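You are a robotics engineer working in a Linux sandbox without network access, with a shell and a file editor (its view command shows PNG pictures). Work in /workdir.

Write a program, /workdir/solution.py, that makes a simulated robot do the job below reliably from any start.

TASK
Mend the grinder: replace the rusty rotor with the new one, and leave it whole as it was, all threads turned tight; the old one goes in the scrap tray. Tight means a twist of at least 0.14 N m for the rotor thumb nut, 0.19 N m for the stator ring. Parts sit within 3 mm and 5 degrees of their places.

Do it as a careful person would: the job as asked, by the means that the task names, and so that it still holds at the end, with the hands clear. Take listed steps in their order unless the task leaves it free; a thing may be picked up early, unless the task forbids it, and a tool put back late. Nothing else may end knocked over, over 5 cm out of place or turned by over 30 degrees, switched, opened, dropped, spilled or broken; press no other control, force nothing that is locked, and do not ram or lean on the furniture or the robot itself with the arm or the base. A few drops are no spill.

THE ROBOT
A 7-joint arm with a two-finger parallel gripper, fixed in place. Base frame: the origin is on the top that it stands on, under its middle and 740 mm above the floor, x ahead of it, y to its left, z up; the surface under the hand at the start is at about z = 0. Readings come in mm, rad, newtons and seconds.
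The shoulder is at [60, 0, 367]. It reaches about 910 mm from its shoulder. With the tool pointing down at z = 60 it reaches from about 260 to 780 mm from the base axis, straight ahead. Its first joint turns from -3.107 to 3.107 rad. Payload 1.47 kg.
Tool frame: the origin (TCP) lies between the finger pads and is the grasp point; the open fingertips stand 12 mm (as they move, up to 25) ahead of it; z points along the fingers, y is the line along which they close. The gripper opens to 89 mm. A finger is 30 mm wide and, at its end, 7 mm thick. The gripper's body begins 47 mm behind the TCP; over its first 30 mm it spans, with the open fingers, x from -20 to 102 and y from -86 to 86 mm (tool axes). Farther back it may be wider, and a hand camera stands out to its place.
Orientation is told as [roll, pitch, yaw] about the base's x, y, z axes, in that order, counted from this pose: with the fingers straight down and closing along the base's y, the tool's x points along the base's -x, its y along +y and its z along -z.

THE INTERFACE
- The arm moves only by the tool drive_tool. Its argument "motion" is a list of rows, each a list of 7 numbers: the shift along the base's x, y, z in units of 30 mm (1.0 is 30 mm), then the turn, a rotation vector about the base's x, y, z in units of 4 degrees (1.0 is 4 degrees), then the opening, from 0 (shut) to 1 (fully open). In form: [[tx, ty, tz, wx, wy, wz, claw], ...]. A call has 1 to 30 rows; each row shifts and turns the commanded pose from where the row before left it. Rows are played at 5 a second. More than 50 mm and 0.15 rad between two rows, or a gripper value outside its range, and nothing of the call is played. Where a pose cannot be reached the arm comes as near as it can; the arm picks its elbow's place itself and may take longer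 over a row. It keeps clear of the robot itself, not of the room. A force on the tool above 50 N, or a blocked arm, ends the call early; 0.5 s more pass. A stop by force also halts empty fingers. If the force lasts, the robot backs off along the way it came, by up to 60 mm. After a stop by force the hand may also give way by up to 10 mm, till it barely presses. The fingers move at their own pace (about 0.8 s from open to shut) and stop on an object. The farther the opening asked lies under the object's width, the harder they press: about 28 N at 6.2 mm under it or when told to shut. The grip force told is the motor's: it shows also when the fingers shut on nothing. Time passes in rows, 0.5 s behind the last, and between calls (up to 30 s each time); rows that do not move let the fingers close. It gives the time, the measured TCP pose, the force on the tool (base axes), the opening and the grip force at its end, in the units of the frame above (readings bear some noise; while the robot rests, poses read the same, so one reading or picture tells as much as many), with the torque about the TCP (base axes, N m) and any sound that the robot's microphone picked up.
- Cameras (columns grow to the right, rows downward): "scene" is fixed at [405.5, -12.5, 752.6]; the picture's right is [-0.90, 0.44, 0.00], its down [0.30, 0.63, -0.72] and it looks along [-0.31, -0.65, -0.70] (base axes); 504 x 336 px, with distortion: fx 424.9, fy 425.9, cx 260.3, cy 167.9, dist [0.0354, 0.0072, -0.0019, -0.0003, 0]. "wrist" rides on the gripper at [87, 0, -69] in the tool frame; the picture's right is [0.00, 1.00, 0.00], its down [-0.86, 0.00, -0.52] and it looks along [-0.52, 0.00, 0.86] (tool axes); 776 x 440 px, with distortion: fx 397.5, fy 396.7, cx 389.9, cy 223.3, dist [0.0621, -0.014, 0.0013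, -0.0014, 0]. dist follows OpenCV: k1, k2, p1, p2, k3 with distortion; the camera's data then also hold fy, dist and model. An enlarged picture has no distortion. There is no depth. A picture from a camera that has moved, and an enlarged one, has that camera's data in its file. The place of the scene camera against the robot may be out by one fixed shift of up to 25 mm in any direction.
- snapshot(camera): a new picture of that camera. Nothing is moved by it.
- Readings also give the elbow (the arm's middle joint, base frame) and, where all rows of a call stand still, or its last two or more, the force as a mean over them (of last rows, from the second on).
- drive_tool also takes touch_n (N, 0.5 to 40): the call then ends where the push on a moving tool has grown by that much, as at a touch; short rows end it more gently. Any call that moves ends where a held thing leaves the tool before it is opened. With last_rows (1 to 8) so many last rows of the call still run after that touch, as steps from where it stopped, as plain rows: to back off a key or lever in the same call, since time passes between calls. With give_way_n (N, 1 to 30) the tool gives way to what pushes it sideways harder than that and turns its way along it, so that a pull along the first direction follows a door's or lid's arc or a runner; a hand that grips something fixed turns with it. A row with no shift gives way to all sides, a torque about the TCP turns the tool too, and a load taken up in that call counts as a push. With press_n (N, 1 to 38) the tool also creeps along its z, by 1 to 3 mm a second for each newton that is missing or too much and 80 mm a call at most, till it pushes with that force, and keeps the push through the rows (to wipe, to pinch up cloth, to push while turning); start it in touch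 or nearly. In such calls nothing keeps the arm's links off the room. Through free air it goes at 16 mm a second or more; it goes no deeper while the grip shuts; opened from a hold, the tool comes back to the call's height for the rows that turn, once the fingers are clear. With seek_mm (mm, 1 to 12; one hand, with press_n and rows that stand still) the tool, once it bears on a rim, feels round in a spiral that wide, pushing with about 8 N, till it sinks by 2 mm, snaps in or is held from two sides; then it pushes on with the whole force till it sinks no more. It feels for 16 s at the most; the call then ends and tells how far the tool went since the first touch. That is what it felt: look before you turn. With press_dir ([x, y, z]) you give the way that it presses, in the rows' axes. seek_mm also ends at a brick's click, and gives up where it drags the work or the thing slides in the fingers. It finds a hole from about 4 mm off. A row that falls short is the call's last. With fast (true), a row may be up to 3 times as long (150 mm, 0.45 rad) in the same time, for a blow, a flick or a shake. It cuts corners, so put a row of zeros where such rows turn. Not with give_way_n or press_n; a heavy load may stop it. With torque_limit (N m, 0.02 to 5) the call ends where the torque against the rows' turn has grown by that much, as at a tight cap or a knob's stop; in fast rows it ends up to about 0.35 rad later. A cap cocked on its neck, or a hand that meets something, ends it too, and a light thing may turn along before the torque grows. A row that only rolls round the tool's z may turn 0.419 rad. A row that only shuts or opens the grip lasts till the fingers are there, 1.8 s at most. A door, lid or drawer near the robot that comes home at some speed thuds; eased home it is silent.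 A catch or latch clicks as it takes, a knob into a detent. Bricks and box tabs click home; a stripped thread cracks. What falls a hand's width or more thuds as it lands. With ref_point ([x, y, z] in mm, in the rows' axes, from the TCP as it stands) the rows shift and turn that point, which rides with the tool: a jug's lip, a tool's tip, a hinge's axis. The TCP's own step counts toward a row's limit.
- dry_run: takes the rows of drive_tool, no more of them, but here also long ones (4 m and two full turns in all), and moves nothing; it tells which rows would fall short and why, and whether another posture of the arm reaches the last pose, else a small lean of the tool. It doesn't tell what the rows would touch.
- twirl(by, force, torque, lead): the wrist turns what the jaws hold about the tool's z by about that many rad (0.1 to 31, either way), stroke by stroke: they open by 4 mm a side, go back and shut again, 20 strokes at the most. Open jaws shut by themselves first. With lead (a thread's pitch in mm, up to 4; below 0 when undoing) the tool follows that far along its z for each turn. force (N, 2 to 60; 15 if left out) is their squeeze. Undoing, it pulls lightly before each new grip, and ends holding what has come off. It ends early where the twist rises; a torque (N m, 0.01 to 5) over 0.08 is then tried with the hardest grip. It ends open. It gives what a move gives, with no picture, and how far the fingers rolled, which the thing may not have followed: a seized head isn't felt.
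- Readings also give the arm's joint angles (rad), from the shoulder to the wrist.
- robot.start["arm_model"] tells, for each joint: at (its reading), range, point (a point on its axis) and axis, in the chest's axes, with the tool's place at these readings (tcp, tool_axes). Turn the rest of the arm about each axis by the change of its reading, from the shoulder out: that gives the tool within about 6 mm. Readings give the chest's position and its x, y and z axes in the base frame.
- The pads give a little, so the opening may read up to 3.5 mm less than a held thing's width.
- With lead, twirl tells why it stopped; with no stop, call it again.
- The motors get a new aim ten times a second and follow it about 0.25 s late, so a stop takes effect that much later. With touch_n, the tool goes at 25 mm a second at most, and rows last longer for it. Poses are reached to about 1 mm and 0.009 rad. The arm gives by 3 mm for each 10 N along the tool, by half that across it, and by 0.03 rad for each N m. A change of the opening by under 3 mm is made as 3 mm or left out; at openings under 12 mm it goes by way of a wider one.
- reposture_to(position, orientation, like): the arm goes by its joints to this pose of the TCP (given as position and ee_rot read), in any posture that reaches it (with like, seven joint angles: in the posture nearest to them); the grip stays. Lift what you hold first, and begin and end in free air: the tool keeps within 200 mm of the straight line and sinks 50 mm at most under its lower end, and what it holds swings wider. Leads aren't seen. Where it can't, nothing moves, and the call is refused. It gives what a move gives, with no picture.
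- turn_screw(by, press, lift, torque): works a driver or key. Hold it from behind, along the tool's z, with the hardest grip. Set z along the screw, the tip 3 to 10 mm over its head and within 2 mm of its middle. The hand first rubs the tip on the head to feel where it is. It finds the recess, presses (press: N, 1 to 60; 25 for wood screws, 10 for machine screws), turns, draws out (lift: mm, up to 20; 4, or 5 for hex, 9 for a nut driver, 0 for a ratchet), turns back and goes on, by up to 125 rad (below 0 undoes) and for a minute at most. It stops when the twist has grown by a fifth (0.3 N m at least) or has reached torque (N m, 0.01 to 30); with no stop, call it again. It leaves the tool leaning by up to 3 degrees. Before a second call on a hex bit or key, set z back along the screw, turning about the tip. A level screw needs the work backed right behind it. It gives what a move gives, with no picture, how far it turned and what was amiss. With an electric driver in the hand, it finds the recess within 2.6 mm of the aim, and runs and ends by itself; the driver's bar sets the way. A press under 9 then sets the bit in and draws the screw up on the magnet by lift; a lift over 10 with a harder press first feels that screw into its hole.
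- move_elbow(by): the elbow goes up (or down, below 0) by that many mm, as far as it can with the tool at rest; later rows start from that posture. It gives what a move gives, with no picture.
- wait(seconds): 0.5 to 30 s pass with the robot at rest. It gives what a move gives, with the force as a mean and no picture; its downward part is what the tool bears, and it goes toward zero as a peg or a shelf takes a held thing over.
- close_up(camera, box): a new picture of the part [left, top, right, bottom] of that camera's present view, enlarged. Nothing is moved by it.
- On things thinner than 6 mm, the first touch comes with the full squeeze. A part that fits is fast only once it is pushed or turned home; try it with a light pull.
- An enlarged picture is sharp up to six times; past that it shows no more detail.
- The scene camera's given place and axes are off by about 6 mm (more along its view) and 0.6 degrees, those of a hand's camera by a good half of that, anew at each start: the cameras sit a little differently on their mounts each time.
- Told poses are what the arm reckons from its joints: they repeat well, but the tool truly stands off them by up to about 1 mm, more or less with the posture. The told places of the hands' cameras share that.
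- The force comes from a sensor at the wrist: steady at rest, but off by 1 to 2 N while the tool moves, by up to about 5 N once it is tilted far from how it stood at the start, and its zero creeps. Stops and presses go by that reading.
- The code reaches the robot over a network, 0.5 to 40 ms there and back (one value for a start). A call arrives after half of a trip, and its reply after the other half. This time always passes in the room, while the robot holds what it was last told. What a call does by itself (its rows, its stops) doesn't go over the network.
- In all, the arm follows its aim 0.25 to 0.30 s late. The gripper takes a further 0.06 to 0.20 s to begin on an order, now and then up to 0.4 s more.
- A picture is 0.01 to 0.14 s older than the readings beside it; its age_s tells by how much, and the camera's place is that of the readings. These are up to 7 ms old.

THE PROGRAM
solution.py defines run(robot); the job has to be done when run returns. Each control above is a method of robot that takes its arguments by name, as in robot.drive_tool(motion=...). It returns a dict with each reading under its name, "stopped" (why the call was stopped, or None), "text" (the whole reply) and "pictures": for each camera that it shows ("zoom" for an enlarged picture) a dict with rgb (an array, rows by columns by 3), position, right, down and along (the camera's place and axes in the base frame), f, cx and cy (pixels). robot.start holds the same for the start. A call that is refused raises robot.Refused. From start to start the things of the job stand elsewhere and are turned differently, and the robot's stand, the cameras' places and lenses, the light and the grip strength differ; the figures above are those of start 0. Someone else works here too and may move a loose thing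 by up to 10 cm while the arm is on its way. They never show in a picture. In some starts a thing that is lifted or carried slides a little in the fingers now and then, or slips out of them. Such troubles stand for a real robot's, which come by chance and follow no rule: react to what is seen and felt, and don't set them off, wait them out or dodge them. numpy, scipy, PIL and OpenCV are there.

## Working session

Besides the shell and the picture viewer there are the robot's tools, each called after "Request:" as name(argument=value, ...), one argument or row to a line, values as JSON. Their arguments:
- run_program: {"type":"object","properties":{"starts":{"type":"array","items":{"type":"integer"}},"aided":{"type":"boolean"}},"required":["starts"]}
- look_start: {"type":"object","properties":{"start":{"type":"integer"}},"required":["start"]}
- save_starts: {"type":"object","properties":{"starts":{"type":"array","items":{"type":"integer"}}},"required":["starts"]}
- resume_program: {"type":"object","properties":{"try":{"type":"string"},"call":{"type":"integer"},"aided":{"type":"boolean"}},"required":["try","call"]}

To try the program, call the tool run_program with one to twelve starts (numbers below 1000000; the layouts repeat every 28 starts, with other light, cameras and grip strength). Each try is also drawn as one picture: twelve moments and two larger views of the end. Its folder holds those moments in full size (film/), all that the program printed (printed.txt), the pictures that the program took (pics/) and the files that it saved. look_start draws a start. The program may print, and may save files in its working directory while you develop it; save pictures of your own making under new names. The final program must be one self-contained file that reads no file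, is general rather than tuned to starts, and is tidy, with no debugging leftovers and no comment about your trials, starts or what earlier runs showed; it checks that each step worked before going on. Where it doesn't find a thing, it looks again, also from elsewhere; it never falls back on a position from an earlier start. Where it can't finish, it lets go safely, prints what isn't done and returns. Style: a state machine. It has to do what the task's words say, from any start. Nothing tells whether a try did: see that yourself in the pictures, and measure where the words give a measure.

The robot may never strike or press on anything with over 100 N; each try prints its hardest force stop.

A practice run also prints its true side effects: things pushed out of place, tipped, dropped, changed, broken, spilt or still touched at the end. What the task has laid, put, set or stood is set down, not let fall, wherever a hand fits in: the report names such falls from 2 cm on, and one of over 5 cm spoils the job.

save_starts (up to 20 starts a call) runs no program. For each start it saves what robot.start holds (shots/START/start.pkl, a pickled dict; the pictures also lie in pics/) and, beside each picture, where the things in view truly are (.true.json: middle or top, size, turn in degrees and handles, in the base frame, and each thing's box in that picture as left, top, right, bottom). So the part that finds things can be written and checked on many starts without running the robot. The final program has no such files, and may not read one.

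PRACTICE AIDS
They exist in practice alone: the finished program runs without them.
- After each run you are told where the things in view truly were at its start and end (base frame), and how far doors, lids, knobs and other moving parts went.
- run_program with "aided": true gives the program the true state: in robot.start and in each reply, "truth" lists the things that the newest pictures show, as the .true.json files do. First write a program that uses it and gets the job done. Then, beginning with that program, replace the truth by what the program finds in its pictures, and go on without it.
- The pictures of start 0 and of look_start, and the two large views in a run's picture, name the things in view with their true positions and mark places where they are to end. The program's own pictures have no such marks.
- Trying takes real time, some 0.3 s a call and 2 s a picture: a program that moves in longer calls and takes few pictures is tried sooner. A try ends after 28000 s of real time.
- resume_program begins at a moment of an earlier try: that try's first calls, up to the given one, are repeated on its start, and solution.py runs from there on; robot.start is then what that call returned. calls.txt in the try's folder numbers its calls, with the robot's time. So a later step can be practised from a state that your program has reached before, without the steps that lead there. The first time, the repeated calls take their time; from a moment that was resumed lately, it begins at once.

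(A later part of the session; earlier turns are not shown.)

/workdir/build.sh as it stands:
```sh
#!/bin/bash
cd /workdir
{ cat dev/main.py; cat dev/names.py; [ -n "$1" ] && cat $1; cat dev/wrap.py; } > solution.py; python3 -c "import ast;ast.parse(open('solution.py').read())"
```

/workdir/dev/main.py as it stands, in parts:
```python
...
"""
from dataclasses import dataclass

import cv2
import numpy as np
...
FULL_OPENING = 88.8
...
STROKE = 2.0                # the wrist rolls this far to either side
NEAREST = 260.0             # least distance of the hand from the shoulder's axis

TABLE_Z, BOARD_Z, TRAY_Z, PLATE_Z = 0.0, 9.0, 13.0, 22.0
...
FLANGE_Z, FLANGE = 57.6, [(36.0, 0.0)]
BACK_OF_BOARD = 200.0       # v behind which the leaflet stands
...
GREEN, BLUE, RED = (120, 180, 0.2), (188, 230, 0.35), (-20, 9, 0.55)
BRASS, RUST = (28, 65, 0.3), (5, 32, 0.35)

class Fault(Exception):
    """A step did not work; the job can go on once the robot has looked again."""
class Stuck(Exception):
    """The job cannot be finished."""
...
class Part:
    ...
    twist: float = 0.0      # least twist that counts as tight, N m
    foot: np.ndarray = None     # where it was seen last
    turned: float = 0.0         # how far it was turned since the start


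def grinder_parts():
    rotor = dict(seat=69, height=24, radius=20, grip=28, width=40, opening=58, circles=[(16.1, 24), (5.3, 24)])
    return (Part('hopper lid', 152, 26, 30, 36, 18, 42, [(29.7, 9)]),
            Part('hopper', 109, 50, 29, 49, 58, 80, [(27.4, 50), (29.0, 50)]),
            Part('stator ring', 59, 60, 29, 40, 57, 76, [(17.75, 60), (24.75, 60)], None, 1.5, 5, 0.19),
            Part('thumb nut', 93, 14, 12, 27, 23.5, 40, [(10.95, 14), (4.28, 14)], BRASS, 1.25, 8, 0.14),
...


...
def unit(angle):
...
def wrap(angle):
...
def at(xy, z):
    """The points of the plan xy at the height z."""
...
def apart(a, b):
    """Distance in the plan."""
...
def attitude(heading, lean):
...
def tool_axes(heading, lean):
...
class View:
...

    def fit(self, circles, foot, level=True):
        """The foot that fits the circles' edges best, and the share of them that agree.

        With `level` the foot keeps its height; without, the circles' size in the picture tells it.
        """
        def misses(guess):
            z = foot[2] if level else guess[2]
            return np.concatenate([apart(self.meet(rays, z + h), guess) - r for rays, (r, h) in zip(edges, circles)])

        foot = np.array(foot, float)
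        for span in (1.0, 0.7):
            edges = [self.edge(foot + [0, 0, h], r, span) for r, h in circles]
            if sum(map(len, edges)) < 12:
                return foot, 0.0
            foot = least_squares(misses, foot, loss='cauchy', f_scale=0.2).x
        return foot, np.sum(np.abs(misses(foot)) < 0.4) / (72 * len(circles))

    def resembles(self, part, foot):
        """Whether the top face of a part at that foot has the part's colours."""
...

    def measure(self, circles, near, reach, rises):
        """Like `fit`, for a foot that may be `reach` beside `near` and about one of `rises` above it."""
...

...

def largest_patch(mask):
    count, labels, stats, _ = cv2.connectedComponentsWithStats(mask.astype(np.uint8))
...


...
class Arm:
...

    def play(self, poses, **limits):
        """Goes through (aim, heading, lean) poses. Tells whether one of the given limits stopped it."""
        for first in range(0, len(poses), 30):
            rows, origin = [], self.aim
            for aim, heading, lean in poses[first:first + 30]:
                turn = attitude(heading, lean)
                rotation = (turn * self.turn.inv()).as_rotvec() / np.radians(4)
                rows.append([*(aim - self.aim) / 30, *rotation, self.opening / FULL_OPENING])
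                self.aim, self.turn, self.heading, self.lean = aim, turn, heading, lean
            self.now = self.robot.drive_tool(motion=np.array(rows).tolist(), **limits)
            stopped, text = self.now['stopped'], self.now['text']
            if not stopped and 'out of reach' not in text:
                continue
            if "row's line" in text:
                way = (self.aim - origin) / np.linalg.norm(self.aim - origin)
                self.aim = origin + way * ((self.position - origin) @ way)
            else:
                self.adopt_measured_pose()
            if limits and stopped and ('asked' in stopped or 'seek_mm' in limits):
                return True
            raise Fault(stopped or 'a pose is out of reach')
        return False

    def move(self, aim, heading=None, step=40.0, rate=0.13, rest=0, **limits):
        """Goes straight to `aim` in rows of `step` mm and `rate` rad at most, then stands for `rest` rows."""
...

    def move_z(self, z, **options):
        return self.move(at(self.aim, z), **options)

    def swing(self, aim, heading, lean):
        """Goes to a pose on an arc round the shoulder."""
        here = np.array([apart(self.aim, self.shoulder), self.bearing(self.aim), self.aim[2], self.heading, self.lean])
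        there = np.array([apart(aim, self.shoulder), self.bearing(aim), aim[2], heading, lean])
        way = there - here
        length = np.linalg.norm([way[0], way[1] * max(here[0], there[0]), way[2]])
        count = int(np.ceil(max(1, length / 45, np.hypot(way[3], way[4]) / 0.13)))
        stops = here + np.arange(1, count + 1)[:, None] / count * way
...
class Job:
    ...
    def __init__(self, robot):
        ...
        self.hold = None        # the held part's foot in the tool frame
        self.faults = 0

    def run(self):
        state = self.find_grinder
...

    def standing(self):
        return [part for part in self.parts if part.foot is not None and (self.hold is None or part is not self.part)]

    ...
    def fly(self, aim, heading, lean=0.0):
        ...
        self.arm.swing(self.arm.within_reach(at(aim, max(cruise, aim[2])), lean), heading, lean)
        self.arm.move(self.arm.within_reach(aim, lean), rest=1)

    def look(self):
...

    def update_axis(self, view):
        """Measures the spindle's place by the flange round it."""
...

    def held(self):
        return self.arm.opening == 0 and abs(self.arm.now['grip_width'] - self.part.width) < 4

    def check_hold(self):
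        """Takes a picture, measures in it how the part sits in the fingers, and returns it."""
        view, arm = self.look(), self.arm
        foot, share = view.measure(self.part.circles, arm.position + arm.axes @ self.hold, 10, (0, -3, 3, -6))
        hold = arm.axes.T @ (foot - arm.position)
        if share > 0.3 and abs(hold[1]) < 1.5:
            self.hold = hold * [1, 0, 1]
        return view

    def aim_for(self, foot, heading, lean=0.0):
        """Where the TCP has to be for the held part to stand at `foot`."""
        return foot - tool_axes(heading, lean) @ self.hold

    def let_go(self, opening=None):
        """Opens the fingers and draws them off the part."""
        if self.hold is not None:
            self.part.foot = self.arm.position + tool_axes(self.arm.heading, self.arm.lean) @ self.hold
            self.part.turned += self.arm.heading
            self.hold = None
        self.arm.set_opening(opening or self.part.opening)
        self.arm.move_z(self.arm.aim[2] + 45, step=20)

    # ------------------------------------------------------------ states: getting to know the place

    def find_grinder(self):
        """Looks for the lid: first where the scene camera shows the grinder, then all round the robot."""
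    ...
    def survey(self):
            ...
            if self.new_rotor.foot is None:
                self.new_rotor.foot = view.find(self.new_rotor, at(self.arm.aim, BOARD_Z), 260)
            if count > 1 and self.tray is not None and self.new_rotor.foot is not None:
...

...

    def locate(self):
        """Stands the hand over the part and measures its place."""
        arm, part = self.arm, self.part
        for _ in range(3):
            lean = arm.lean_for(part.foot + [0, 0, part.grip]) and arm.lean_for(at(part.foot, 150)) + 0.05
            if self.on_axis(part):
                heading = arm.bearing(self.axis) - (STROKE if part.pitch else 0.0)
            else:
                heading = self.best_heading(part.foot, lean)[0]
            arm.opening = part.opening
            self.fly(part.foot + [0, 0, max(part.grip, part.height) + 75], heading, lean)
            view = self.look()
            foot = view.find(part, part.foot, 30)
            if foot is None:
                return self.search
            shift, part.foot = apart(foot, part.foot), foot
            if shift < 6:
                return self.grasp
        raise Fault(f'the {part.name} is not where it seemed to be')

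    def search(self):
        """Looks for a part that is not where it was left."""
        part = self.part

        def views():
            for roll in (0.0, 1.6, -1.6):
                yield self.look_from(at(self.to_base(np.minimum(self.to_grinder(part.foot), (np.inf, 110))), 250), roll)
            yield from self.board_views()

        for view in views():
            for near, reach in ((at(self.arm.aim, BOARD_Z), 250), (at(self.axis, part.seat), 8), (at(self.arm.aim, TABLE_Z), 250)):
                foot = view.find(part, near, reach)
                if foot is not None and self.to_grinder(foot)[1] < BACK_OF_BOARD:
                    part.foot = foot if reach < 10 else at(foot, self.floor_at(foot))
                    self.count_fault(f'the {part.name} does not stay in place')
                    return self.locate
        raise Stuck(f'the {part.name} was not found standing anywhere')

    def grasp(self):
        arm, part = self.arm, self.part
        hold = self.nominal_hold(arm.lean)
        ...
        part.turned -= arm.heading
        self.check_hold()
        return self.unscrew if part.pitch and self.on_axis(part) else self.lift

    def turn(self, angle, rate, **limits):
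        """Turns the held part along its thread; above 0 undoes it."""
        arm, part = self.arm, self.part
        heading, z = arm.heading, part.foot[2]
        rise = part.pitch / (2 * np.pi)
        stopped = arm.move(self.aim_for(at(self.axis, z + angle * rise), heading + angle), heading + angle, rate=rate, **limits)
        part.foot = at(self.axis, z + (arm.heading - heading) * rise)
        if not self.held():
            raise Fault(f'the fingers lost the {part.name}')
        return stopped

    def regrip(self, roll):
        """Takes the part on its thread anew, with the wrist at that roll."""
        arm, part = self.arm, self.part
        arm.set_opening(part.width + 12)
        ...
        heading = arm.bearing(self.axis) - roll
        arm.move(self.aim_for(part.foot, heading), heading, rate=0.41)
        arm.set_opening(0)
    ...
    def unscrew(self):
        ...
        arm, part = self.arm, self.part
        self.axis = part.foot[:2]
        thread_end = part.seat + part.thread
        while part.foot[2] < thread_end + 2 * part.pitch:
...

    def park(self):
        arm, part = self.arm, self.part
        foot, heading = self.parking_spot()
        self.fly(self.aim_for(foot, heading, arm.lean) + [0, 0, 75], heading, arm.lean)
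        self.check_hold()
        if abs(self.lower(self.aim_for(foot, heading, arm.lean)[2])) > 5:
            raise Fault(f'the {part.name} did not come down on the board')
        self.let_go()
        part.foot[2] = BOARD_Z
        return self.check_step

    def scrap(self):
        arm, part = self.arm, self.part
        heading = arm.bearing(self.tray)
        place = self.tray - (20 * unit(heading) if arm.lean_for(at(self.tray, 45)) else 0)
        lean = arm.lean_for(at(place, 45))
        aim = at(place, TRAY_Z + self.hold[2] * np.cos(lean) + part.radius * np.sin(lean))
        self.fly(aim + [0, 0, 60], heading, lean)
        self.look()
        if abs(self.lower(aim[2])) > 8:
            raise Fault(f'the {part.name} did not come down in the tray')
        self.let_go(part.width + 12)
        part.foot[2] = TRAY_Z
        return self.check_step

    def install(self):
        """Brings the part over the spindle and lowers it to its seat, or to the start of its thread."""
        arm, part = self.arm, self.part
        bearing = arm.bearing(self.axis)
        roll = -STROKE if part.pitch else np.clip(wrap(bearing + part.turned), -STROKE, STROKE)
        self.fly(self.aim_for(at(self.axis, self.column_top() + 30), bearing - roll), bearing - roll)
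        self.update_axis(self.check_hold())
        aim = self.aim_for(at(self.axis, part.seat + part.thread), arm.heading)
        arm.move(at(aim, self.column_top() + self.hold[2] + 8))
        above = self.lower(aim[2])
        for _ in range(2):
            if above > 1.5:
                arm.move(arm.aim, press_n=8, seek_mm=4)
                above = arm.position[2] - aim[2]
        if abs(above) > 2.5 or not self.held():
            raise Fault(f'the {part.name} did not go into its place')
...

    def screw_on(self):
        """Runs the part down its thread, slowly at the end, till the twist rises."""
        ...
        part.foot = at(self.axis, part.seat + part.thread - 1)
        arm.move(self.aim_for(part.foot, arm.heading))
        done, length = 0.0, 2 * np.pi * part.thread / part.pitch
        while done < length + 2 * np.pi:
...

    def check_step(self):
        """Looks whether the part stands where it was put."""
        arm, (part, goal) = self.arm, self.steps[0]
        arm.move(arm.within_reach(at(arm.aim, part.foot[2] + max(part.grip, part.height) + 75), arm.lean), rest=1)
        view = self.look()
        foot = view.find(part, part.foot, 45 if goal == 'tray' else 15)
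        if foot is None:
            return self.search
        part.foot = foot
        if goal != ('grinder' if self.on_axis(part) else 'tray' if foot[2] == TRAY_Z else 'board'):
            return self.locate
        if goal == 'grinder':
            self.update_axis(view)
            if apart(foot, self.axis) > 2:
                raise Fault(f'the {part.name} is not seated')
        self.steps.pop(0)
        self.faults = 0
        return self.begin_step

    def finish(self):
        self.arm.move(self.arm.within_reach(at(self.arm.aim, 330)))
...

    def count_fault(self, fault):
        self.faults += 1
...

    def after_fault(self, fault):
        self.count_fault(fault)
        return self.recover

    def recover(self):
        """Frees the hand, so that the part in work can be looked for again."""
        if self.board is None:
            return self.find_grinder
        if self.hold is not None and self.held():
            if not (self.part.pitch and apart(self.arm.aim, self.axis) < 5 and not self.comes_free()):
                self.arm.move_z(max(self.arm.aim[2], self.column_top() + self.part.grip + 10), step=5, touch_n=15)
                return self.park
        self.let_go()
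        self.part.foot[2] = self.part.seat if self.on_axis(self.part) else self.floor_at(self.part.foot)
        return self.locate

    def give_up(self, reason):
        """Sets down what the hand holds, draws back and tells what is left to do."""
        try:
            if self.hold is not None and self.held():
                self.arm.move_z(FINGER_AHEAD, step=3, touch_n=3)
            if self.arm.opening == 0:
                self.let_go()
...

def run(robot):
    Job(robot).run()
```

```bash
cd /workdir && for r in 12 13 22; do awk '/^== install \[(hopper\]|new)/{p=1} /^== (screw_on|check_step|after_fault)/{p=0} p' runs/019_start$r/log.txt | grep -v "resembles\|measure\|snapshot" | sed -E 's/ j \[[^]]*\]//; s/ Tz .* w / w /' | cut -c1-175 | grep -v "^#.*w [0-9.]* 0 $"; done
```

```text
== install [new rotor]
#201 dr3 t300 [482.2, 526.4, 153.7] [0.002, -0.002, -1.946] F [-0.7, -0.1, -1.9] w 39.1 28 
      ~ new rotor [483.0, 527.0, 138.0] tilt 0 yaw 109.0 rel [0.8, 0.6, -15.7]
#202 dr4 t301 [578.6, 426.0, 160.4] [0.002, -0.002, -1.946] F [-0.5, -0.1, -1.3] w 39.1 28 
      ~ new rotor [579.0, 426.0, 145.0] tilt 0 yaw 109.0 rel [0.4, 0.0, -15.4]
#203 dr2 t302 [578.2, 426.5, 160.3] [0.002, -0.002, -1.946] F [-0.58, 0.05, -1.13] w 39.1 27 
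   . check_hold -> . [-0.32, -0.0, 27.33]
   . update_axis . -> True [578.64, 425.46]
#205 dr1 t304 [578.5, 425.8, 138.3] [0.002, -0.002, -1.946] F [-0.6, 0.4, -1.6] w 39.1 28 
      ~ new rotor [579.0, 426.0, 123.0] tilt 0 yaw 109.0 rel [0.5, 0.2, -15.3]
#206 dr6 t306 [578.6, 425.9, 104.7] [0.0, -0.002, -1.946] F [-0.9, 0.1, -1.5] w 38.4 26 
      ~ new rotor [580.0, 426.0, 89.0] tilt 0 yaw 114.0 rel [1.4, 0.1, -15.7]
#207 dr10 t308 [578.9, 425.5, 97.0] [0.002, -0.002, -1.946] F [-0.6, 0.1, -1.7] w 38.4 26 stopped in row 8: touch
      ~ new rotor [580.0, 425.0, 81.0] tilt 0 yaw 114.0 rel [1.1, -0.5, -16.0]
   . lower 96.33 -> 0.67 
== install [hopper]
#328 dr3 t526 [473.6, 273.3, 190.3] [0.004, 0.003, 2.831] F [-0.7, 0.1, -1.2] w 58.0 28 
      ~ grinder hopper [475.0, 272.0, 166.0] tilt 0 yaw 38.0 rel [1.4, -1.3, -24.3]
#329 dr7 t528 [578.7, 425.5, 199.8] [0.002, 0.004, -2.55] F [-1.3, 0.5, -0.9] w 58.0 28 
      ~ grinder hopper [580.0, 425.0, 175.0] tilt 0 yaw 90.0 rel [1.3, -0.5, -24.8]
#330 dr2 t528 [578.1, 425.6, 199.0] [0.002, 0.004, -2.552] F [-1.21, 0.32, -1.12] w 58.0 28 
      ~ grinder hopper [579.0, 425.0, 174.0] tilt 0 yaw 90.0 rel [0.9, -0.6, -25.0]
   . check_hold -> . [-0.04, -0.0, 49.68]
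   . update_axis . -> True [578.27, 425.9]
#332 dr1 t530 [578.9, 426.3, 178.6] [0.0, 0.004, -2.552] F [-1.2, 0.2, -1.5] w 58.0 27 
      ~ grinder hopper [580.0, 426.0, 154.0] tilt 0 yaw 90.0 rel [1.1, -0.3, -24.6]
#333 dr2 t531 [578.8, 426.4, 168.1] [0.0, 0.002, -2.552] F [-1.2, 0.6, -1.1] w 58.0 28 
      ~ grinder hopper [580.0, 426.0, 143.0] tilt 0 yaw 90.0 rel [1.2, -0.4, -25.1]
#334 dr10 t532 [578.7, 426.0, 166.3] [0.0, 0.002, -2.552] F [-1.2, 0.3, -1.1] w 58.0 28 stopped in row 4: touch
      ~ grinder hopper [580.0, 426.0, 141.0] tilt 0 yaw 90.0 rel [1.3, 0.0, -25.3]
   . lower 158.68 -> 7.62 
#335 dr1 t539 [576.6, 424.0, 159.8] [-0.009, 0.021, -2.555] F [-2.23, -0.72, 5.75] w 57.7 28 the tool went since the first touch: [-2.1, -2.2, 0.6] | stopped in row 1: it sank
      ~ grinder hopper [578.0, 424.0, 135.0] tilt 2 yaw 89.0 rel [1.4, 0.0, -24.8]
      ~ grinder hopper [579.0, 425.0, 134.0] tilt 0 yaw 89.0 rel [2.6, 1.0, -24.5]
== install [new rotor]
#195 dr3 t288 [209.3, -266.5, 154.5] [0.0, 0.0, 0.384] F [-0.6, -0.1, -2.1] w 39.9 28 
      ~ new rotor [209.0, -267.0, 138.0] tilt 0 yaw -10.0 rel [-0.3, -0.5, -16.5]
#196 dr6 t290 [230.2, -525.9, 163.0] [0.0, 0.0, 0.384] F [-0.7, -0.2, -1.8] w 39.9 28 
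      ~ new rotor [229.0, -526.0, 147.0] tilt 0 yaw -10.0 rel [-1.2, -0.1, -16.0]
#197 dr2 t291 [230.3, -525.4, 163.1] [0.0, 0.0, 0.384] F [-0.41, -0.01, -2.1] w 39.9 27 
      ~ new rotor [230.0, -525.0, 147.0] tilt 0 yaw -10.0 rel [-0.3, 0.4, -16.1]
   . check_hold -> . [-0.85, -0.0, 28.84]
   . update_axis . -> True [230.71, -525.17]
#199 dr1 t292 [229.4, -525.9, 141.8] [0.0, 0.0, 0.384] F [-0.8, -0.4, -1.9] w 39.9 29 
      ~ new rotor [229.0, -526.0, 125.0] tilt 0 yaw -10.0 rel [-0.4, -0.1, -16.8]
#200 dr6 t294 [230.4, -525.5, 119.8] [0.0, 0.0, 0.384] F [-0.5, 0.2, -2.0] w 39.9 28 stopped in row 6: touch
      ~ new rotor [230.0, -526.0, 103.0] tilt 0 yaw -10.0 rel [-0.4, -0.5, -16.8]
   . lower 97.84 -> 21.96 
#201 dr1 t298 [230.9, -524.8, 97.3] [0.0, 0.0, 0.384] F [-0.31, 0.81, 2.05] w 39.9 28 the tool went since the first touch: [0.1, 0.8, -21.8] | stopped in row 1: it sank and be
      ~ new rotor [230.0, -525.0, 81.0] tilt 0 yaw -10.0 rel [-0.9, -0.2, -16.3]
== install [hopper]
#322 dr3 t497 [142.7, -630.8, 190.1] [0.002, -0.002, 1.71] F [-0.3, -0.4, -1.2] w 56.7 28 
      ~ grinder hopper [143.0, -631.0, 166.0] tilt 0 yaw 80.0 rel [0.3, -0.2, -24.1]
#323 dr4 t499 [230.3, -527.4, 198.9] [-0.002, -0.004, 1.897] F [0.1, -0.3, -1.6] w 56.7 28 
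      ~ grinder hopper [230.0, -527.0, 175.0] tilt 0 yaw 91.0 rel [-0.3, 0.4, -23.9]
#324 dr2 t501 [231.1, -526.5, 198.4] [-0.002, -0.004, 1.897] F [-0.02, -0.21, -1.43] w 56.7 27 
      ~ grinder hopper [231.0, -526.0, 174.0] tilt 0 yaw 91.0 rel [-0.1, 0.5, -24.4]
   . check_hold -> . [-1.01, -0.0, 49.39]
   . update_axis . -> True [230.45, -525.36]
#326 dr1 t502 [230.3, -527.0, 176.8] [0.002, 0.0, 1.897] F [-0.2, -0.2, -1.4] w 56.7 28 
      ~ grinder hopper [230.0, -527.0, 152.0] tilt 0 yaw 91.0 rel [-0.3, 0.0, -24.8]
#327 dr2 t503 [230.9, -525.8, 166.6] [0.003, -0.002, 1.899] F [-0.2, -0.3, -1.3] w 56.7 28 
      ~ grinder hopper [231.0, -526.0, 142.0] tilt 0 yaw 91.0 rel [0.1, -0.2, -24.6]
#328 dr10 t504 [231.0, -526.9, 166.8] [0.003, -0.002, 1.899] F [-0.3, 0.3, -0.3] w 56.7 28 stopped in row 2: touch
      ~ grinder hopper [231.0, -527.0, 143.0] tilt 0 yaw 91.0 rel [0.0, -0.1, -23.8]
   . lower 158.39 -> 8.41 
#329 dr1 t507 [230.6, -525.7, 158.2] [0.002, 0.004, 1.897] F [-0.61, 1.62, 3.93] w 56.5 28 the tool went since the first touch: [-0.4, 1.2, -8.5] | stopped in row 1: it sank a
      ~ grinder hopper [231.0, -525.0, 134.0] tilt 0 yaw 91.0 rel [0.4, 0.7, -24.2]
== install [new rotor]
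#219 dr3 t314 [737.3, 136.8, 152.7] [-0.003, 0.002, -2.943] F [0.4, -0.2, -2.2] w 39.9 28 
      ~ new rotor [737.0, 137.0, 136.0] tilt 0 yaw 102.0 rel [-0.3, 0.2, -16.7]
#220 dr5 t316 [570.7, 33.3, 162.7] [-0.002, 0.0, -2.875] F [0.2, -0.4, -2.2] w 39.9 28 
      ~ new rotor [571.0, 33.0, 146.0] tilt 0 yaw 106.0 rel [0.3, -0.3, -16.7]
#221 dr2 t317 [570.9, 33.3, 162.8] [-0.002, 0.002, -2.875] F [0.07, -0.18, -2.1] w 39.9 28 
   . check_hold -> . [-1.48, -0.0, 29.55]
   . update_axis . -> True [569.27, 32.39]
#223 dr1 t318 [570.6, 33.6, 141.3] [0.0, 0.002, -2.875] F [0.4, 0.4, -2.1] w 39.9 28 
      ~ new rotor [571.0, 33.0, 124.0] tilt 0 yaw 106.0 rel [0.4, -0.6, -17.3]
#224 dr6 t320 [570.5, 33.7, 130.8] [-0.002, 0.002, -2.875] F [-0.2, -0.3, -1.9] w 39.9 27 stopped in row 4: touch
      ~ new rotor [570.0, 33.0, 114.0] tilt 0 yaw 106.0 rel [-0.5, -0.7, -16.8]
   . lower 98.55 -> 32.25 
#225 dr1 t324 [568.9, 32.5, 97.7] [0.002, 0.014, -2.874] F [-0.7, -0.67, 1.36] w 39.9 28 the tool went since the first touch: [-1.8, -0.4, -21.6] | stopped in row 1: it sank a
      ~ new rotor [569.0, 32.0, 81.0] tilt 0 yaw 107.0 rel [0.1, -0.5, -16.7]
== install [hopper]
#345 dr3 t504 [578.3, 202.4, 191.0] [0.0, -0.002, -2.759] F [0.4, -0.5, -1.6] w 56.7 28 
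      ~ grinder hopper [579.0, 202.0, 167.0] tilt 0 yaw 63.0 rel [0.7, -0.4, -24.0]
#346 dr4 t505 [569.5, 32.4, 199.2] [-0.002, 0.0, -3.063] F [0.3, 0.1, -1.5] w 56.7 28 
      ~ grinder hopper [570.0, 32.0, 175.0] tilt 0 yaw 46.0 rel [0.5, -0.4, -24.2]
#347 dr2 t506 [569.4, 32.4, 198.7] [0.0, -0.002, -3.063] F [-0.04, -0.06, -1.7] w 56.7 28 
      ~ grinder hopper [569.0, 32.0, 175.0] tilt 0 yaw 46.0 rel [-0.4, -0.4, -23.7]
   . check_hold -> . [-0.95, -0.0, 49.44]
   . update_axis . -> True [569.54, 32.31]
#349 dr1 t507 [569.7, 32.4, 177.4] [0.0, 0.0, -3.063] F [-0.1, -0.5, -1.3] w 56.7 28 
      ~ grinder hopper [570.0, 32.0, 153.0] tilt 0 yaw 46.0 rel [0.3, -0.4, -24.4]
#350 dr2 t508 [569.8, 32.4, 166.6] [0.0, -0.002, -3.063] F [0.0, -0.4, -1.6] w 56.7 28 
      ~ grinder hopper [570.0, 32.0, 143.0] tilt 0 yaw 46.0 rel [0.2, -0.4, -23.6]
#351 dr10 t511 [570.0, 32.2, 158.4] [0.0, -0.002, -3.063] F [-0.3, -0.4, -0.5] w 56.7 28 stopped in row 9: touch
      ~ grinder hopper [570.0, 32.0, 134.0] tilt 0 yaw 46.0 rel [0.0, -0.2, -24.4]
   . lower 158.44 -> -0.04 
```

```bash
cd /workdir && cp dev/main.py dev/main_v1.py && python3 - <<'E'
s=open('dev/main.py').read()
def rep(a,b,n=1):
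    global s
    assert s.count(a)==n,(s.count(a),a)
    s=s.replace(a,b)
def between(a,b,new):
    global s
    i=s.index(a); j=s.index(b,i)
    s=s[:i]+new+s[j:]

rep("""    foot: np.ndarray = None     # where it was seen last
""","""    flanks: list = None     # the edges that show while it is held, if they are others
    foot: np.ndarray = None     # where it was seen last
""")
rep("circles=[(16.1, 24), (5.3, 24)]","circles=[(16.0, 24), (5.3, 24)]")
rep("""[(17.75, 60), (24.75, 60)], None, 1.5, 5, 0.19),""","""[(17.75, 60), (24.75, 60)], None, 1.5, 5, 0.19,
                 [(24.75, 60), (24.9, 48.3), (29, 41.5), (29, 21.4), (28, 15)]),""")
between("    def fit(self","    def resembles",'''    def fit(self, circles, foot, level=True):
        """The foot that fits the circles' edges best, and for each circle the share of it that agrees.

        With `level` the foot keeps its height; without, the circles' size in the picture tells it.
        """
        def misses(guess):
            z = foot[2] if level else guess[2]
            return [apart(self.meet(rays, z + h), guess) - r for rays, (r, h) in zip(edges, circles)]

        foot = np.array(foot, float)
        for span in (1.0, 0.7):
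            edges = [self.edge(foot + [0, 0, h], r, span) for r, h in circles]
            if sum(map(len, edges)) < 12:
                return foot, np.zeros(len(circles))
            foot = least_squares(lambda guess: np.concatenate(misses(guess)), foot, loss='cauchy', f_scale=0.2).x
        return foot, np.array([np.sum(np.abs(miss) < 0.4) / 72 for miss in misses(foot)])

''')
between("    def measure(self","def largest_patch",'''    def measure(self, circles, near):
        """The foot of a part that may have slid from `near`, also up or down, or None."""
        fits = [self.fit(circles, foot, level=False) for rise in (0, -3, 3, -6, -10)
                for foot in self.candidates(circles, near + [0, 0, rise], 16, 0.15)[:1]]
        foot, shares = max(fits, key=lambda fit: fit[1].mean(), default=(None, np.zeros(1)))
        return foot if shares.mean() > 0.3 else None

    def find(self, part, *places):
        """The foot of the part, or None. A place is a foot and how far beside it the part may stand."""
        fits = [self.fit(part.circles, foot) for near, reach in places
                for foot in self.candidates(part.circles, near, reach, 0.4)]
        for foot, shares in sorted(fits, key=lambda fit: -fit[1].mean()):
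            if shares.min() > 0.25 and shares.mean() > 0.42 and self.resembles(part, foot):
                return foot
        return None


''')
between("    def play(self","    def move(self",'''    def play(self, poses, **limits):
        """Goes through (aim, heading, lean) poses. Tells whether one of the given limits stopped it."""
        for first in range(0, len(poses), 30):
            rows, origin, last_aim, last_turn = [], self.aim, self.aim, self.turn
            for aim, heading, lean in poses[first:first + 30]:
                turn = attitude(heading, lean)
                rotation = (turn * last_turn.inv()).as_rotvec() / np.radians(4)
                rows.append([*(aim - last_aim) / 30, *rotation, self.opening / FULL_OPENING])
                last_aim, last_turn = aim, turn
            self.now = self.robot.drive_tool(motion=np.array(rows).tolist(), **limits)
            self.aim, self.turn, self.heading, self.lean = aim, turn, heading, lean
            stopped, text = self.now['stopped'], self.now['text']
            if "row's line" in text:
                way = (aim - origin) / max(np.linalg.norm(aim - origin), 1e-6)
                self.aim = origin + way * ((self.position - origin) @ way)
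            elif stopped or 'out of reach' in text or 'press_n' in limits:
                self.adopt_measured_pose()
            if limits and stopped and ('asked' in stopped or 'sank' in stopped):
                return True
            if stopped or 'out of reach' in text:
                raise Fault(stopped or 'a pose is out of reach')
        return False

''')
rep('''    def move_z(self, z, **options):
        return self.move(at(self.aim, z), **options)
''','''    def move_z(self, z, **options):
        return self.move(at(self.aim, z), **options)

    def settle(self, aim):
        """Comes to rest at `aim` in free air, and corrects the commanded pose where it has drifted."""
        self.move(aim, rest=1)
        if np.linalg.norm(self.position - aim) > 1.5:
            self.aim = self.position
            self.move(aim, rest=1)
''')
rep("        self.arm.move(self.arm.within_reach(aim, lean), rest=1)\n","        self.arm.settle(self.arm.within_reach(aim, lean))\n")
between("    def update_axis","    def held",'''    def update_axis(self, middle):
        """Takes a new measure of the spindle's place, if it agrees with the last one."""
        agrees = apart(middle, self.axis) < 2.5
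        if agrees:
            self.axis = middle[:2]
        return agrees

    def floor_shows(self, view, colour, foot, radii):
        """Whether the floor has that colour at these distances from a foot, on the camera's side of it."""
        ways = unit(self.arm.heading + np.linspace(-1.4, 1.4, 15))[:, None]
        return view.shows(colour, at(foot[:2] + ways * np.array(radii)[:, None], foot[2])).mean() > 0.75

''')
between("    def check_hold","    def aim_for",'''    def check_hold(self):
        """Takes a picture, measures in it how the part sits in the fingers, and returns it."""
        view, arm = self.look(), self.arm
        foot = view.measure(self.part.flanks or self.part.circles, arm.position + arm.axes @ self.hold)
        if foot is not None:
            hold = arm.axes.T @ (foot - arm.position)
            if abs(hold[1]) < 1.5:
                self.hold = hold * [1, 0, 1]
        return view

    def held_foot(self):
        return self.arm.aim + tool_axes(self.arm.heading, self.arm.lean) @ self.hold

''')
between("    def let_go","    # ------------------------------------------------------------ states: getting",'''    def let_go(self, opening=None):
        """Opens the fingers and draws them off the part."""
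        arm, part = self.arm, self.part
        if self.hold is not None:
            part.foot = self.held_foot()
            part.turned += arm.heading
            self.hold = None
        arm.set_opening(opening or part.opening)
        if arm.aim[2] < 220:
            arm.move_z(arm.aim[2] + 45, step=20)

''')
rep("view.find(self.new_rotor, at(self.arm.aim, BOARD_Z), 260)","view.find(self.new_rotor, (at(self.arm.aim, BOARD_Z), 260))")
between("    def locate(self","    def grasp",'''    def locate(self):
        """Stands the hand over the part and measures its place."""
        arm, part = self.arm, self.part
        if len(self.faults) > TRIES:
            raise Stuck(self.faults[-1])
        for _ in range(3):
            lean = arm.lean_for(part.foot + [0, 0, part.grip]) and arm.lean_for(at(part.foot, 150)) + 0.05
            if self.on_axis(part):
                heading = arm.bearing(self.axis) - (STROKE if part.pitch else 0.0)
            else:
                heading = self.best_heading(part.foot, lean)[0]
            arm.opening = part.opening
            self.fly(part.foot + [0, 0, max(part.grip, part.height) + 75], heading, lean)
            view = self.look()
            foot = view.find(part, (part.foot, 30))
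            if foot is None:
                return self.search
            shift, part.foot = apart(foot, part.foot), foot
            if self.steps[0][1] == 'tray' == self.place_of(part, view):
                return self.check_step
            if shift < 6:
                if foot[2] == part.seat:
                    self.update_axis(foot)
                return self.grasp
        raise Fault(f'the {part.name} is not where it seemed to be')

    def search(self):
        """Looks for a part that is not where it was left: from three sides, then all over the board."""
        part = self.part
        self.faults.append(f'the {part.name} does not stay in place')
        last = self.to_base(np.minimum(self.to_grinder(part.foot), (np.inf, 80)))
        near_by = (self.look_from(at(last + 50 * unit(self.arm.bearing(last) - roll), 250), roll)
                   for roll in (0.0, 1.6, -1.6))
        for view in chain(near_by, self.board_views()):
            foot = view.find(part, *((at(self.axis, part.seat + rise), 12) for rise in (0, 4, 8, 12)))
            if foot is None:
                foot = view.find(part, *((at(self.arm.aim, z), 250) for z in (BOARD_Z, TABLE_Z, PLATE_Z)))
                if foot is None or self.to_grinder(foot)[1] > BACK_OF_BOARD or apart(foot, self.axis) < 45:
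                    continue
                foot[2] = self.floor_at(foot)
            part.foot = foot
            return self.locate
        raise Stuck(f'the {part.name} was not found standing anywhere')

''')
rep("""        self.check_hold()
        return self.unscrew if""","""        self.check_hold()
        if abs(self.hold[0] - hold[0]) > 8:
            self.let_go()
            raise Fault(f'the fingers took the {part.name} by its side')
        return self.unscrew if""")
between("    def turn(self","    def regrip",'''    def turn(self, angle, rate, **limits):
        """Turns the held part along its thread; above 0 undoes it. Tells whether a limit stopped it."""
        arm, part = self.arm, self.part
        heading, foot = arm.heading, self.held_foot()
        rise = np.array([0, 0, part.pitch / (2 * np.pi)])
        count = int(np.ceil(abs(angle) / min(rate, 1.5 / (abs(self.hold[0]) + 1))))
        turns = np.linspace(0, angle, count + 1)[1:]
        stopped = arm.play([(self.aim_for(foot + t * rise, heading + t), heading + t, 0.0) for t in turns], **limits)
        part.foot = at(self.axis, part.foot[2]) + (arm.heading - heading) * rise
        if not self.held():
            raise Fault(f'the fingers lost the {part.name}')
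        return stopped

''')
rep("arm.move(self.aim_for(part.foot, heading), heading, rate=0.41)","arm.move(self.aim_for(part.foot, heading), heading, step=1.5, rate=0.41)")
rep("        self.axis = part.foot[:2]\n        thread_end","        thread_end")
between("    def park(self","    def screw_on",'''    def park(self):
        arm, part = self.arm, self.part
        foot, heading = self.parking_spot()
        self.fly(self.aim_for(foot, heading, arm.lean) + [0, 0, 75], heading, arm.lean)
        free = self.floor_shows(self.check_hold(), GREEN, foot, (5, part.radius / 2, part.radius))
        if not free or abs(self.lower(self.aim_for(foot, heading, arm.lean)[2])) > 5:
            plan, bare = self.board
            bare[apart(plan, foot) < part.radius] = False
            raise Fault(f'the {part.name} did not come down on the board')
        self.let_go()
        part.foot[2] = BOARD_Z
        return self.check_step

    def scrap(self):
        arm, part = self.arm, self.part
        heading = arm.bearing(self.tray)
        foot = at(self.tray - (20 * unit(heading) if arm.lean_for(at(self.tray, 45)) else 0), TRAY_Z)
        lean = arm.lean_for(at(foot, 45))
        aim = foot + [0, 0, self.hold[2] * np.cos(lean) + part.radius * np.sin(lean)]
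        self.fly(aim + [0, 0, 60], heading, lean)
        if not self.floor_shows(self.look(), PALE_RED, foot, (15, 25)) or abs(self.lower(aim[2])) > 8:
            raise Fault(f'the {part.name} did not come down in the tray')
        self.let_go(part.width + 12)
        part.foot[2] = TRAY_Z
        return self.check_step

    def install(self):
        """Brings the part over the spindle and lowers it to its seat, or to the start of its thread."""
        arm, part = self.arm, self.part
        bearing = arm.bearing(self.axis)
        roll = -STROKE if part.pitch else np.clip(wrap(bearing + part.turned), -STROKE, STROKE)
        self.fly(self.aim_for(at(self.axis, self.column_top() + 30), bearing - roll), bearing - roll)
        view = self.check_hold()
        if self.column_top() < self.ring.seat + self.ring.height:
            middle, shares = view.fit(FLANGE, at(self.axis, FLANGE_Z))
            if shares[0] > 0.25:
                self.update_axis(middle)
        aim = self.aim_for(at(self.axis, part.seat + part.thread), arm.heading)
        arm.move(at(aim, self.column_top() + self.hold[2] + 8))
        above, centred = self.lower(aim[2]), True
        for _ in range(2):
            if above > 1.5:
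                centred = arm.move(arm.aim, press_n=8, seek_mm=4)
                above = arm.position[2] - aim[2]
        if abs(above) > 2.5 or not self.held() or (part.pitch and not centred):
            raise Fault(f'the {part.name} did not go into its place')
        if part.pitch:
            return self.screw_on
        self.let_go()
        part.foot = at(self.axis, part.seat)
        return self.check_step

''')
rep("        arm.move(self.aim_for(part.foot, arm.heading))\n        done","        arm.move_z(part.foot[2] + self.hold[2])\n        done")
between("    def check_step","    def finish",'''    def check_step(self):
        """Looks whether the part stands where it was put."""
        arm, (part, goal) = self.arm, self.steps[0]
        arm.settle(arm.within_reach(at(arm.aim, part.foot[2] + max(part.grip, part.height) + 75), arm.lean))
        view = self.look()
        foot = view.find(part, (part.foot, 45 if goal == 'tray' else 15))
        if foot is None:
            return self.search
        part.foot = foot
        if self.place_of(part, view) == goal:
            if goal == 'grinder' and not self.update_axis(foot):
                raise Fault(f'the {part.name} is not seated')
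            self.steps.pop(0)
            self.faults.clear()
        return self.begin_step

''')
between("    def count_fault","    def give_up",'''    def after_fault(self, fault):
        self.faults.append(fault)
        if len(self.faults) > TRIES + 4:
            raise Stuck(fault)
        return self.find_grinder if self.board is None else self.recover

    def recover(self):
        """Frees the hand, so that the part in work can be looked for again."""
        arm, part = self.arm, self.part
        if self.hold is not None and self.held():
            on_thread = part.pitch and apart(self.held_foot(), self.axis) < 5 and not self.comes_free()
            if not on_thread:
                arm.move_z(max(arm.aim[2], self.column_top() + self.hold[2] + 10), step=5, touch_n=15)
                return self.park
        self.let_go()
        if self.on_axis(part):
            part.foot = at(self.axis, np.clip(part.foot[2], part.seat, part.seat + part.thread))
        else:
            part.foot[2] = self.floor_at(part.foot)
        return self.begin_step

''')
rep("        self.faults = 0\n\n    def run","        self.faults = []        # what went wrong in the present step\n\n    def run")
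rep("""    def standing(self):""","""    def place_of(self, part, view):
        if self.on_axis(part):
            return 'grinder'
        return 'tray' if self.floor_shows(view, PALE_RED, part.foot, part.radius + np.array([4, 8])) else 'board'

    def standing(self):""")
rep("BRASS, RUST = (28, 65, 0.3), (5, 32, 0.35)","PALE_RED, BRASS, RUST = (-20, 12, 0.3), (28, 65, 0.3), (5, 32, 0.35)")
rep("from dataclasses import dataclass\n","from dataclasses import dataclass\nfrom itertools import chain\n")
rep("NEAREST = 260.0 ","TRIES = 8                   # faults that one step may have\nNEAREST = 260.0 ")
open('dev/main.py','w').write(s)
E
cat > dev/names.py <<'E'
STATES='find_grinder calibrate_camera survey look_at_tray locate search grasp unscrew lift park scrap install screw_on tighten check_step finish after_fault recover give_up'
TRACED='find measure find_tray update_axis parking_spot lower check_hold comes_free floor_shows'
E
cat > dev/t_floor.py <<'E'
import sys,re,json,numpy as np,glob,collections
sys.path.insert(0,'dev')
from main import *
from runs import *
P={p.name:p for p in grinder_parts()}
E=collections.defaultdict(list)
def frac(v,col,foot,radii,heading):
    ways = unit(heading + np.linspace(-1.4, 1.4, 15))[:, None]
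    return round(v.shows(col, at(foot[:2] + ways * np.array(radii)[:, None], foot[2])).mean(),2)
for run in sorted(glob.glob('runs/019_*')):
    sh,mount=shots(run); txt=open(run+'/log.txt').read()
    off=np.array(json.loads(re.search(r'OFFSET (.*)',txt).group(1)))
    finds={}; cur=None
    for l in txt.split('\n'):
        m=re.match(r'#(\d+) snapshot',l)
        if m: cur=int(m.group(1))
        m=re.match(r'   \. find (.*?) (\[.*?\]) (\d+) -> (\[.*\])',l)
        if m: finds[cur]=np.array(json.loads(m.group(4)))
    for i,(c,st,pt,f,tcp,rot) in enumerate(sh):
        if st not in('park','scrap','check_step'): continue
        d=load(f); d['position']=np.array(d['position'])-off; v=View(d,mount); p=P[pt]; h=rot[2]-np.pi
        if st=='check_step':
            if c in finds and finds[c][2]<30: E[st,pt].append(frac(v,PALE_RED,finds[c],p.radius+np.array([4,8]),h))
        elif sh[i+1][0] in finds:
            foot=finds[sh[i+1][0]]
            E[st,pt].append(frac(v,GREEN,foot,(5,p.radius/2,p.radius),h) if st=='park' else frac(v,PALE_RED,foot,(15,25),h))
for k in sorted(E): print(k,*E[k])
E
python3 dev/t_floor.py
```

```text
('check_step', 'hopper') 0.0 0.0 0.0 0.0 0.0 0.0 0.0 0.0
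('check_step', 'hopper lid') 0.0 0.0 0.0 0.0 0.0 0.0 0.0 0.0
('check_step', 'new rotor') 0.0 0.0
('check_step', 'rusty rotor') 1.0 1.0 1.0 1.0 1.0 1.0 1.0 1.0
('check_step', 'stator ring') 0.0 0.0 0.0 0.0 0.0 0.0 0.0 0.0
('check_step', 'thumb nut') 0.0 0.0 0.0 0.0 0.0 0.0 0.0 0.0
('park', 'hopper') 1.0 1.0 1.0 1.0 1.0 1.0 1.0 1.0 1.0
('park', 'hopper lid') 1.0 1.0 1.0 1.0 1.0 1.0 1.0 1.0
('park', 'new rotor') 1.0 1.0
('park', 'stator ring') 1.0 1.0 1.0 1.0 1.0 1.0 1.0 1.0
('park', 'thumb nut') 1.0 1.0 1.0 1.0 1.0 1.0 1.0 1.0
('scrap', 'rusty rotor') 1.0 0.43 1.0 0.93 1.0 1.0 1.0 1.0
```

```bash
cd /workdir && python3 - <<'E'
import sys; sys.path.insert(0,'dev')
from runs import *
import subprocess
fs=[]
for r in ('019_start1','019_start13'):
    sh,m=shots('runs/'+r)
    fs+=[f for c,st,pt,f,_,_ in sh if pt=='rusty rotor' and st in('scrap','check_step')]
subprocess.run(['python3','mont.py','/tmp/m.png','2','620']+fs)
E
```

```text
(no output)
```

View /tmp/m.png

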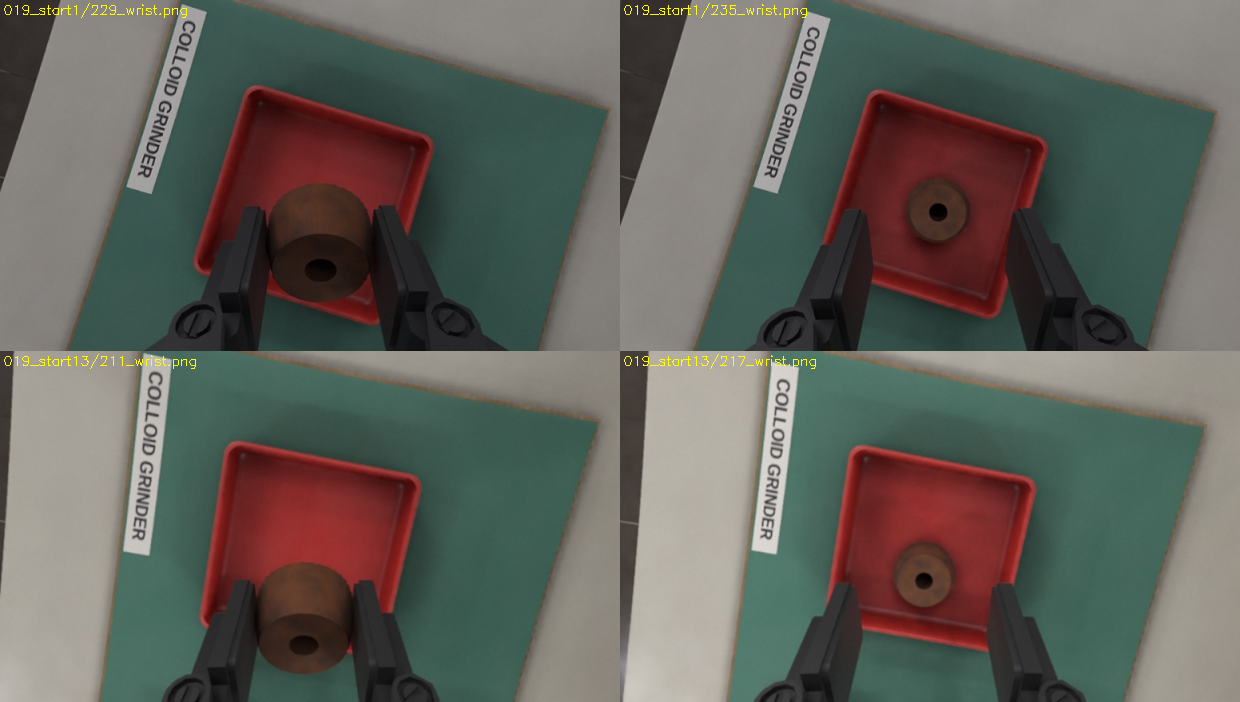

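```bash
cd /workdir && sed -i 's/PALE_RED, foot, (15, 25))/PALE_RED, foot, (35, 45))/' dev/main.py && sed -i 's/PALE_RED,foot,(15,25)/PALE_RED,foot,(35,45)/' dev/t_floor.py && python3 dev/t_floor.py | tail -1 && python3 - <<'E'
s=open('/workdir/dev/wrap.py').read()
s=s.replace("def run(robot):","""_settle=Arm.settle
def _s(self,aim):
    n=self.robot.n; _settle(self,aim); _p('   . settle',self.robot.n-n,_fmt(self.position-aim))
Arm.settle=_s
def run(robot):""")
open('/workdir/dev/wrap.py','w').write(s)
E
./build.sh
```

```text
('scrap', 'rusty rotor') 1.0 1.0 1.0 1.0 1.0 1.0 1.0 1.0
```

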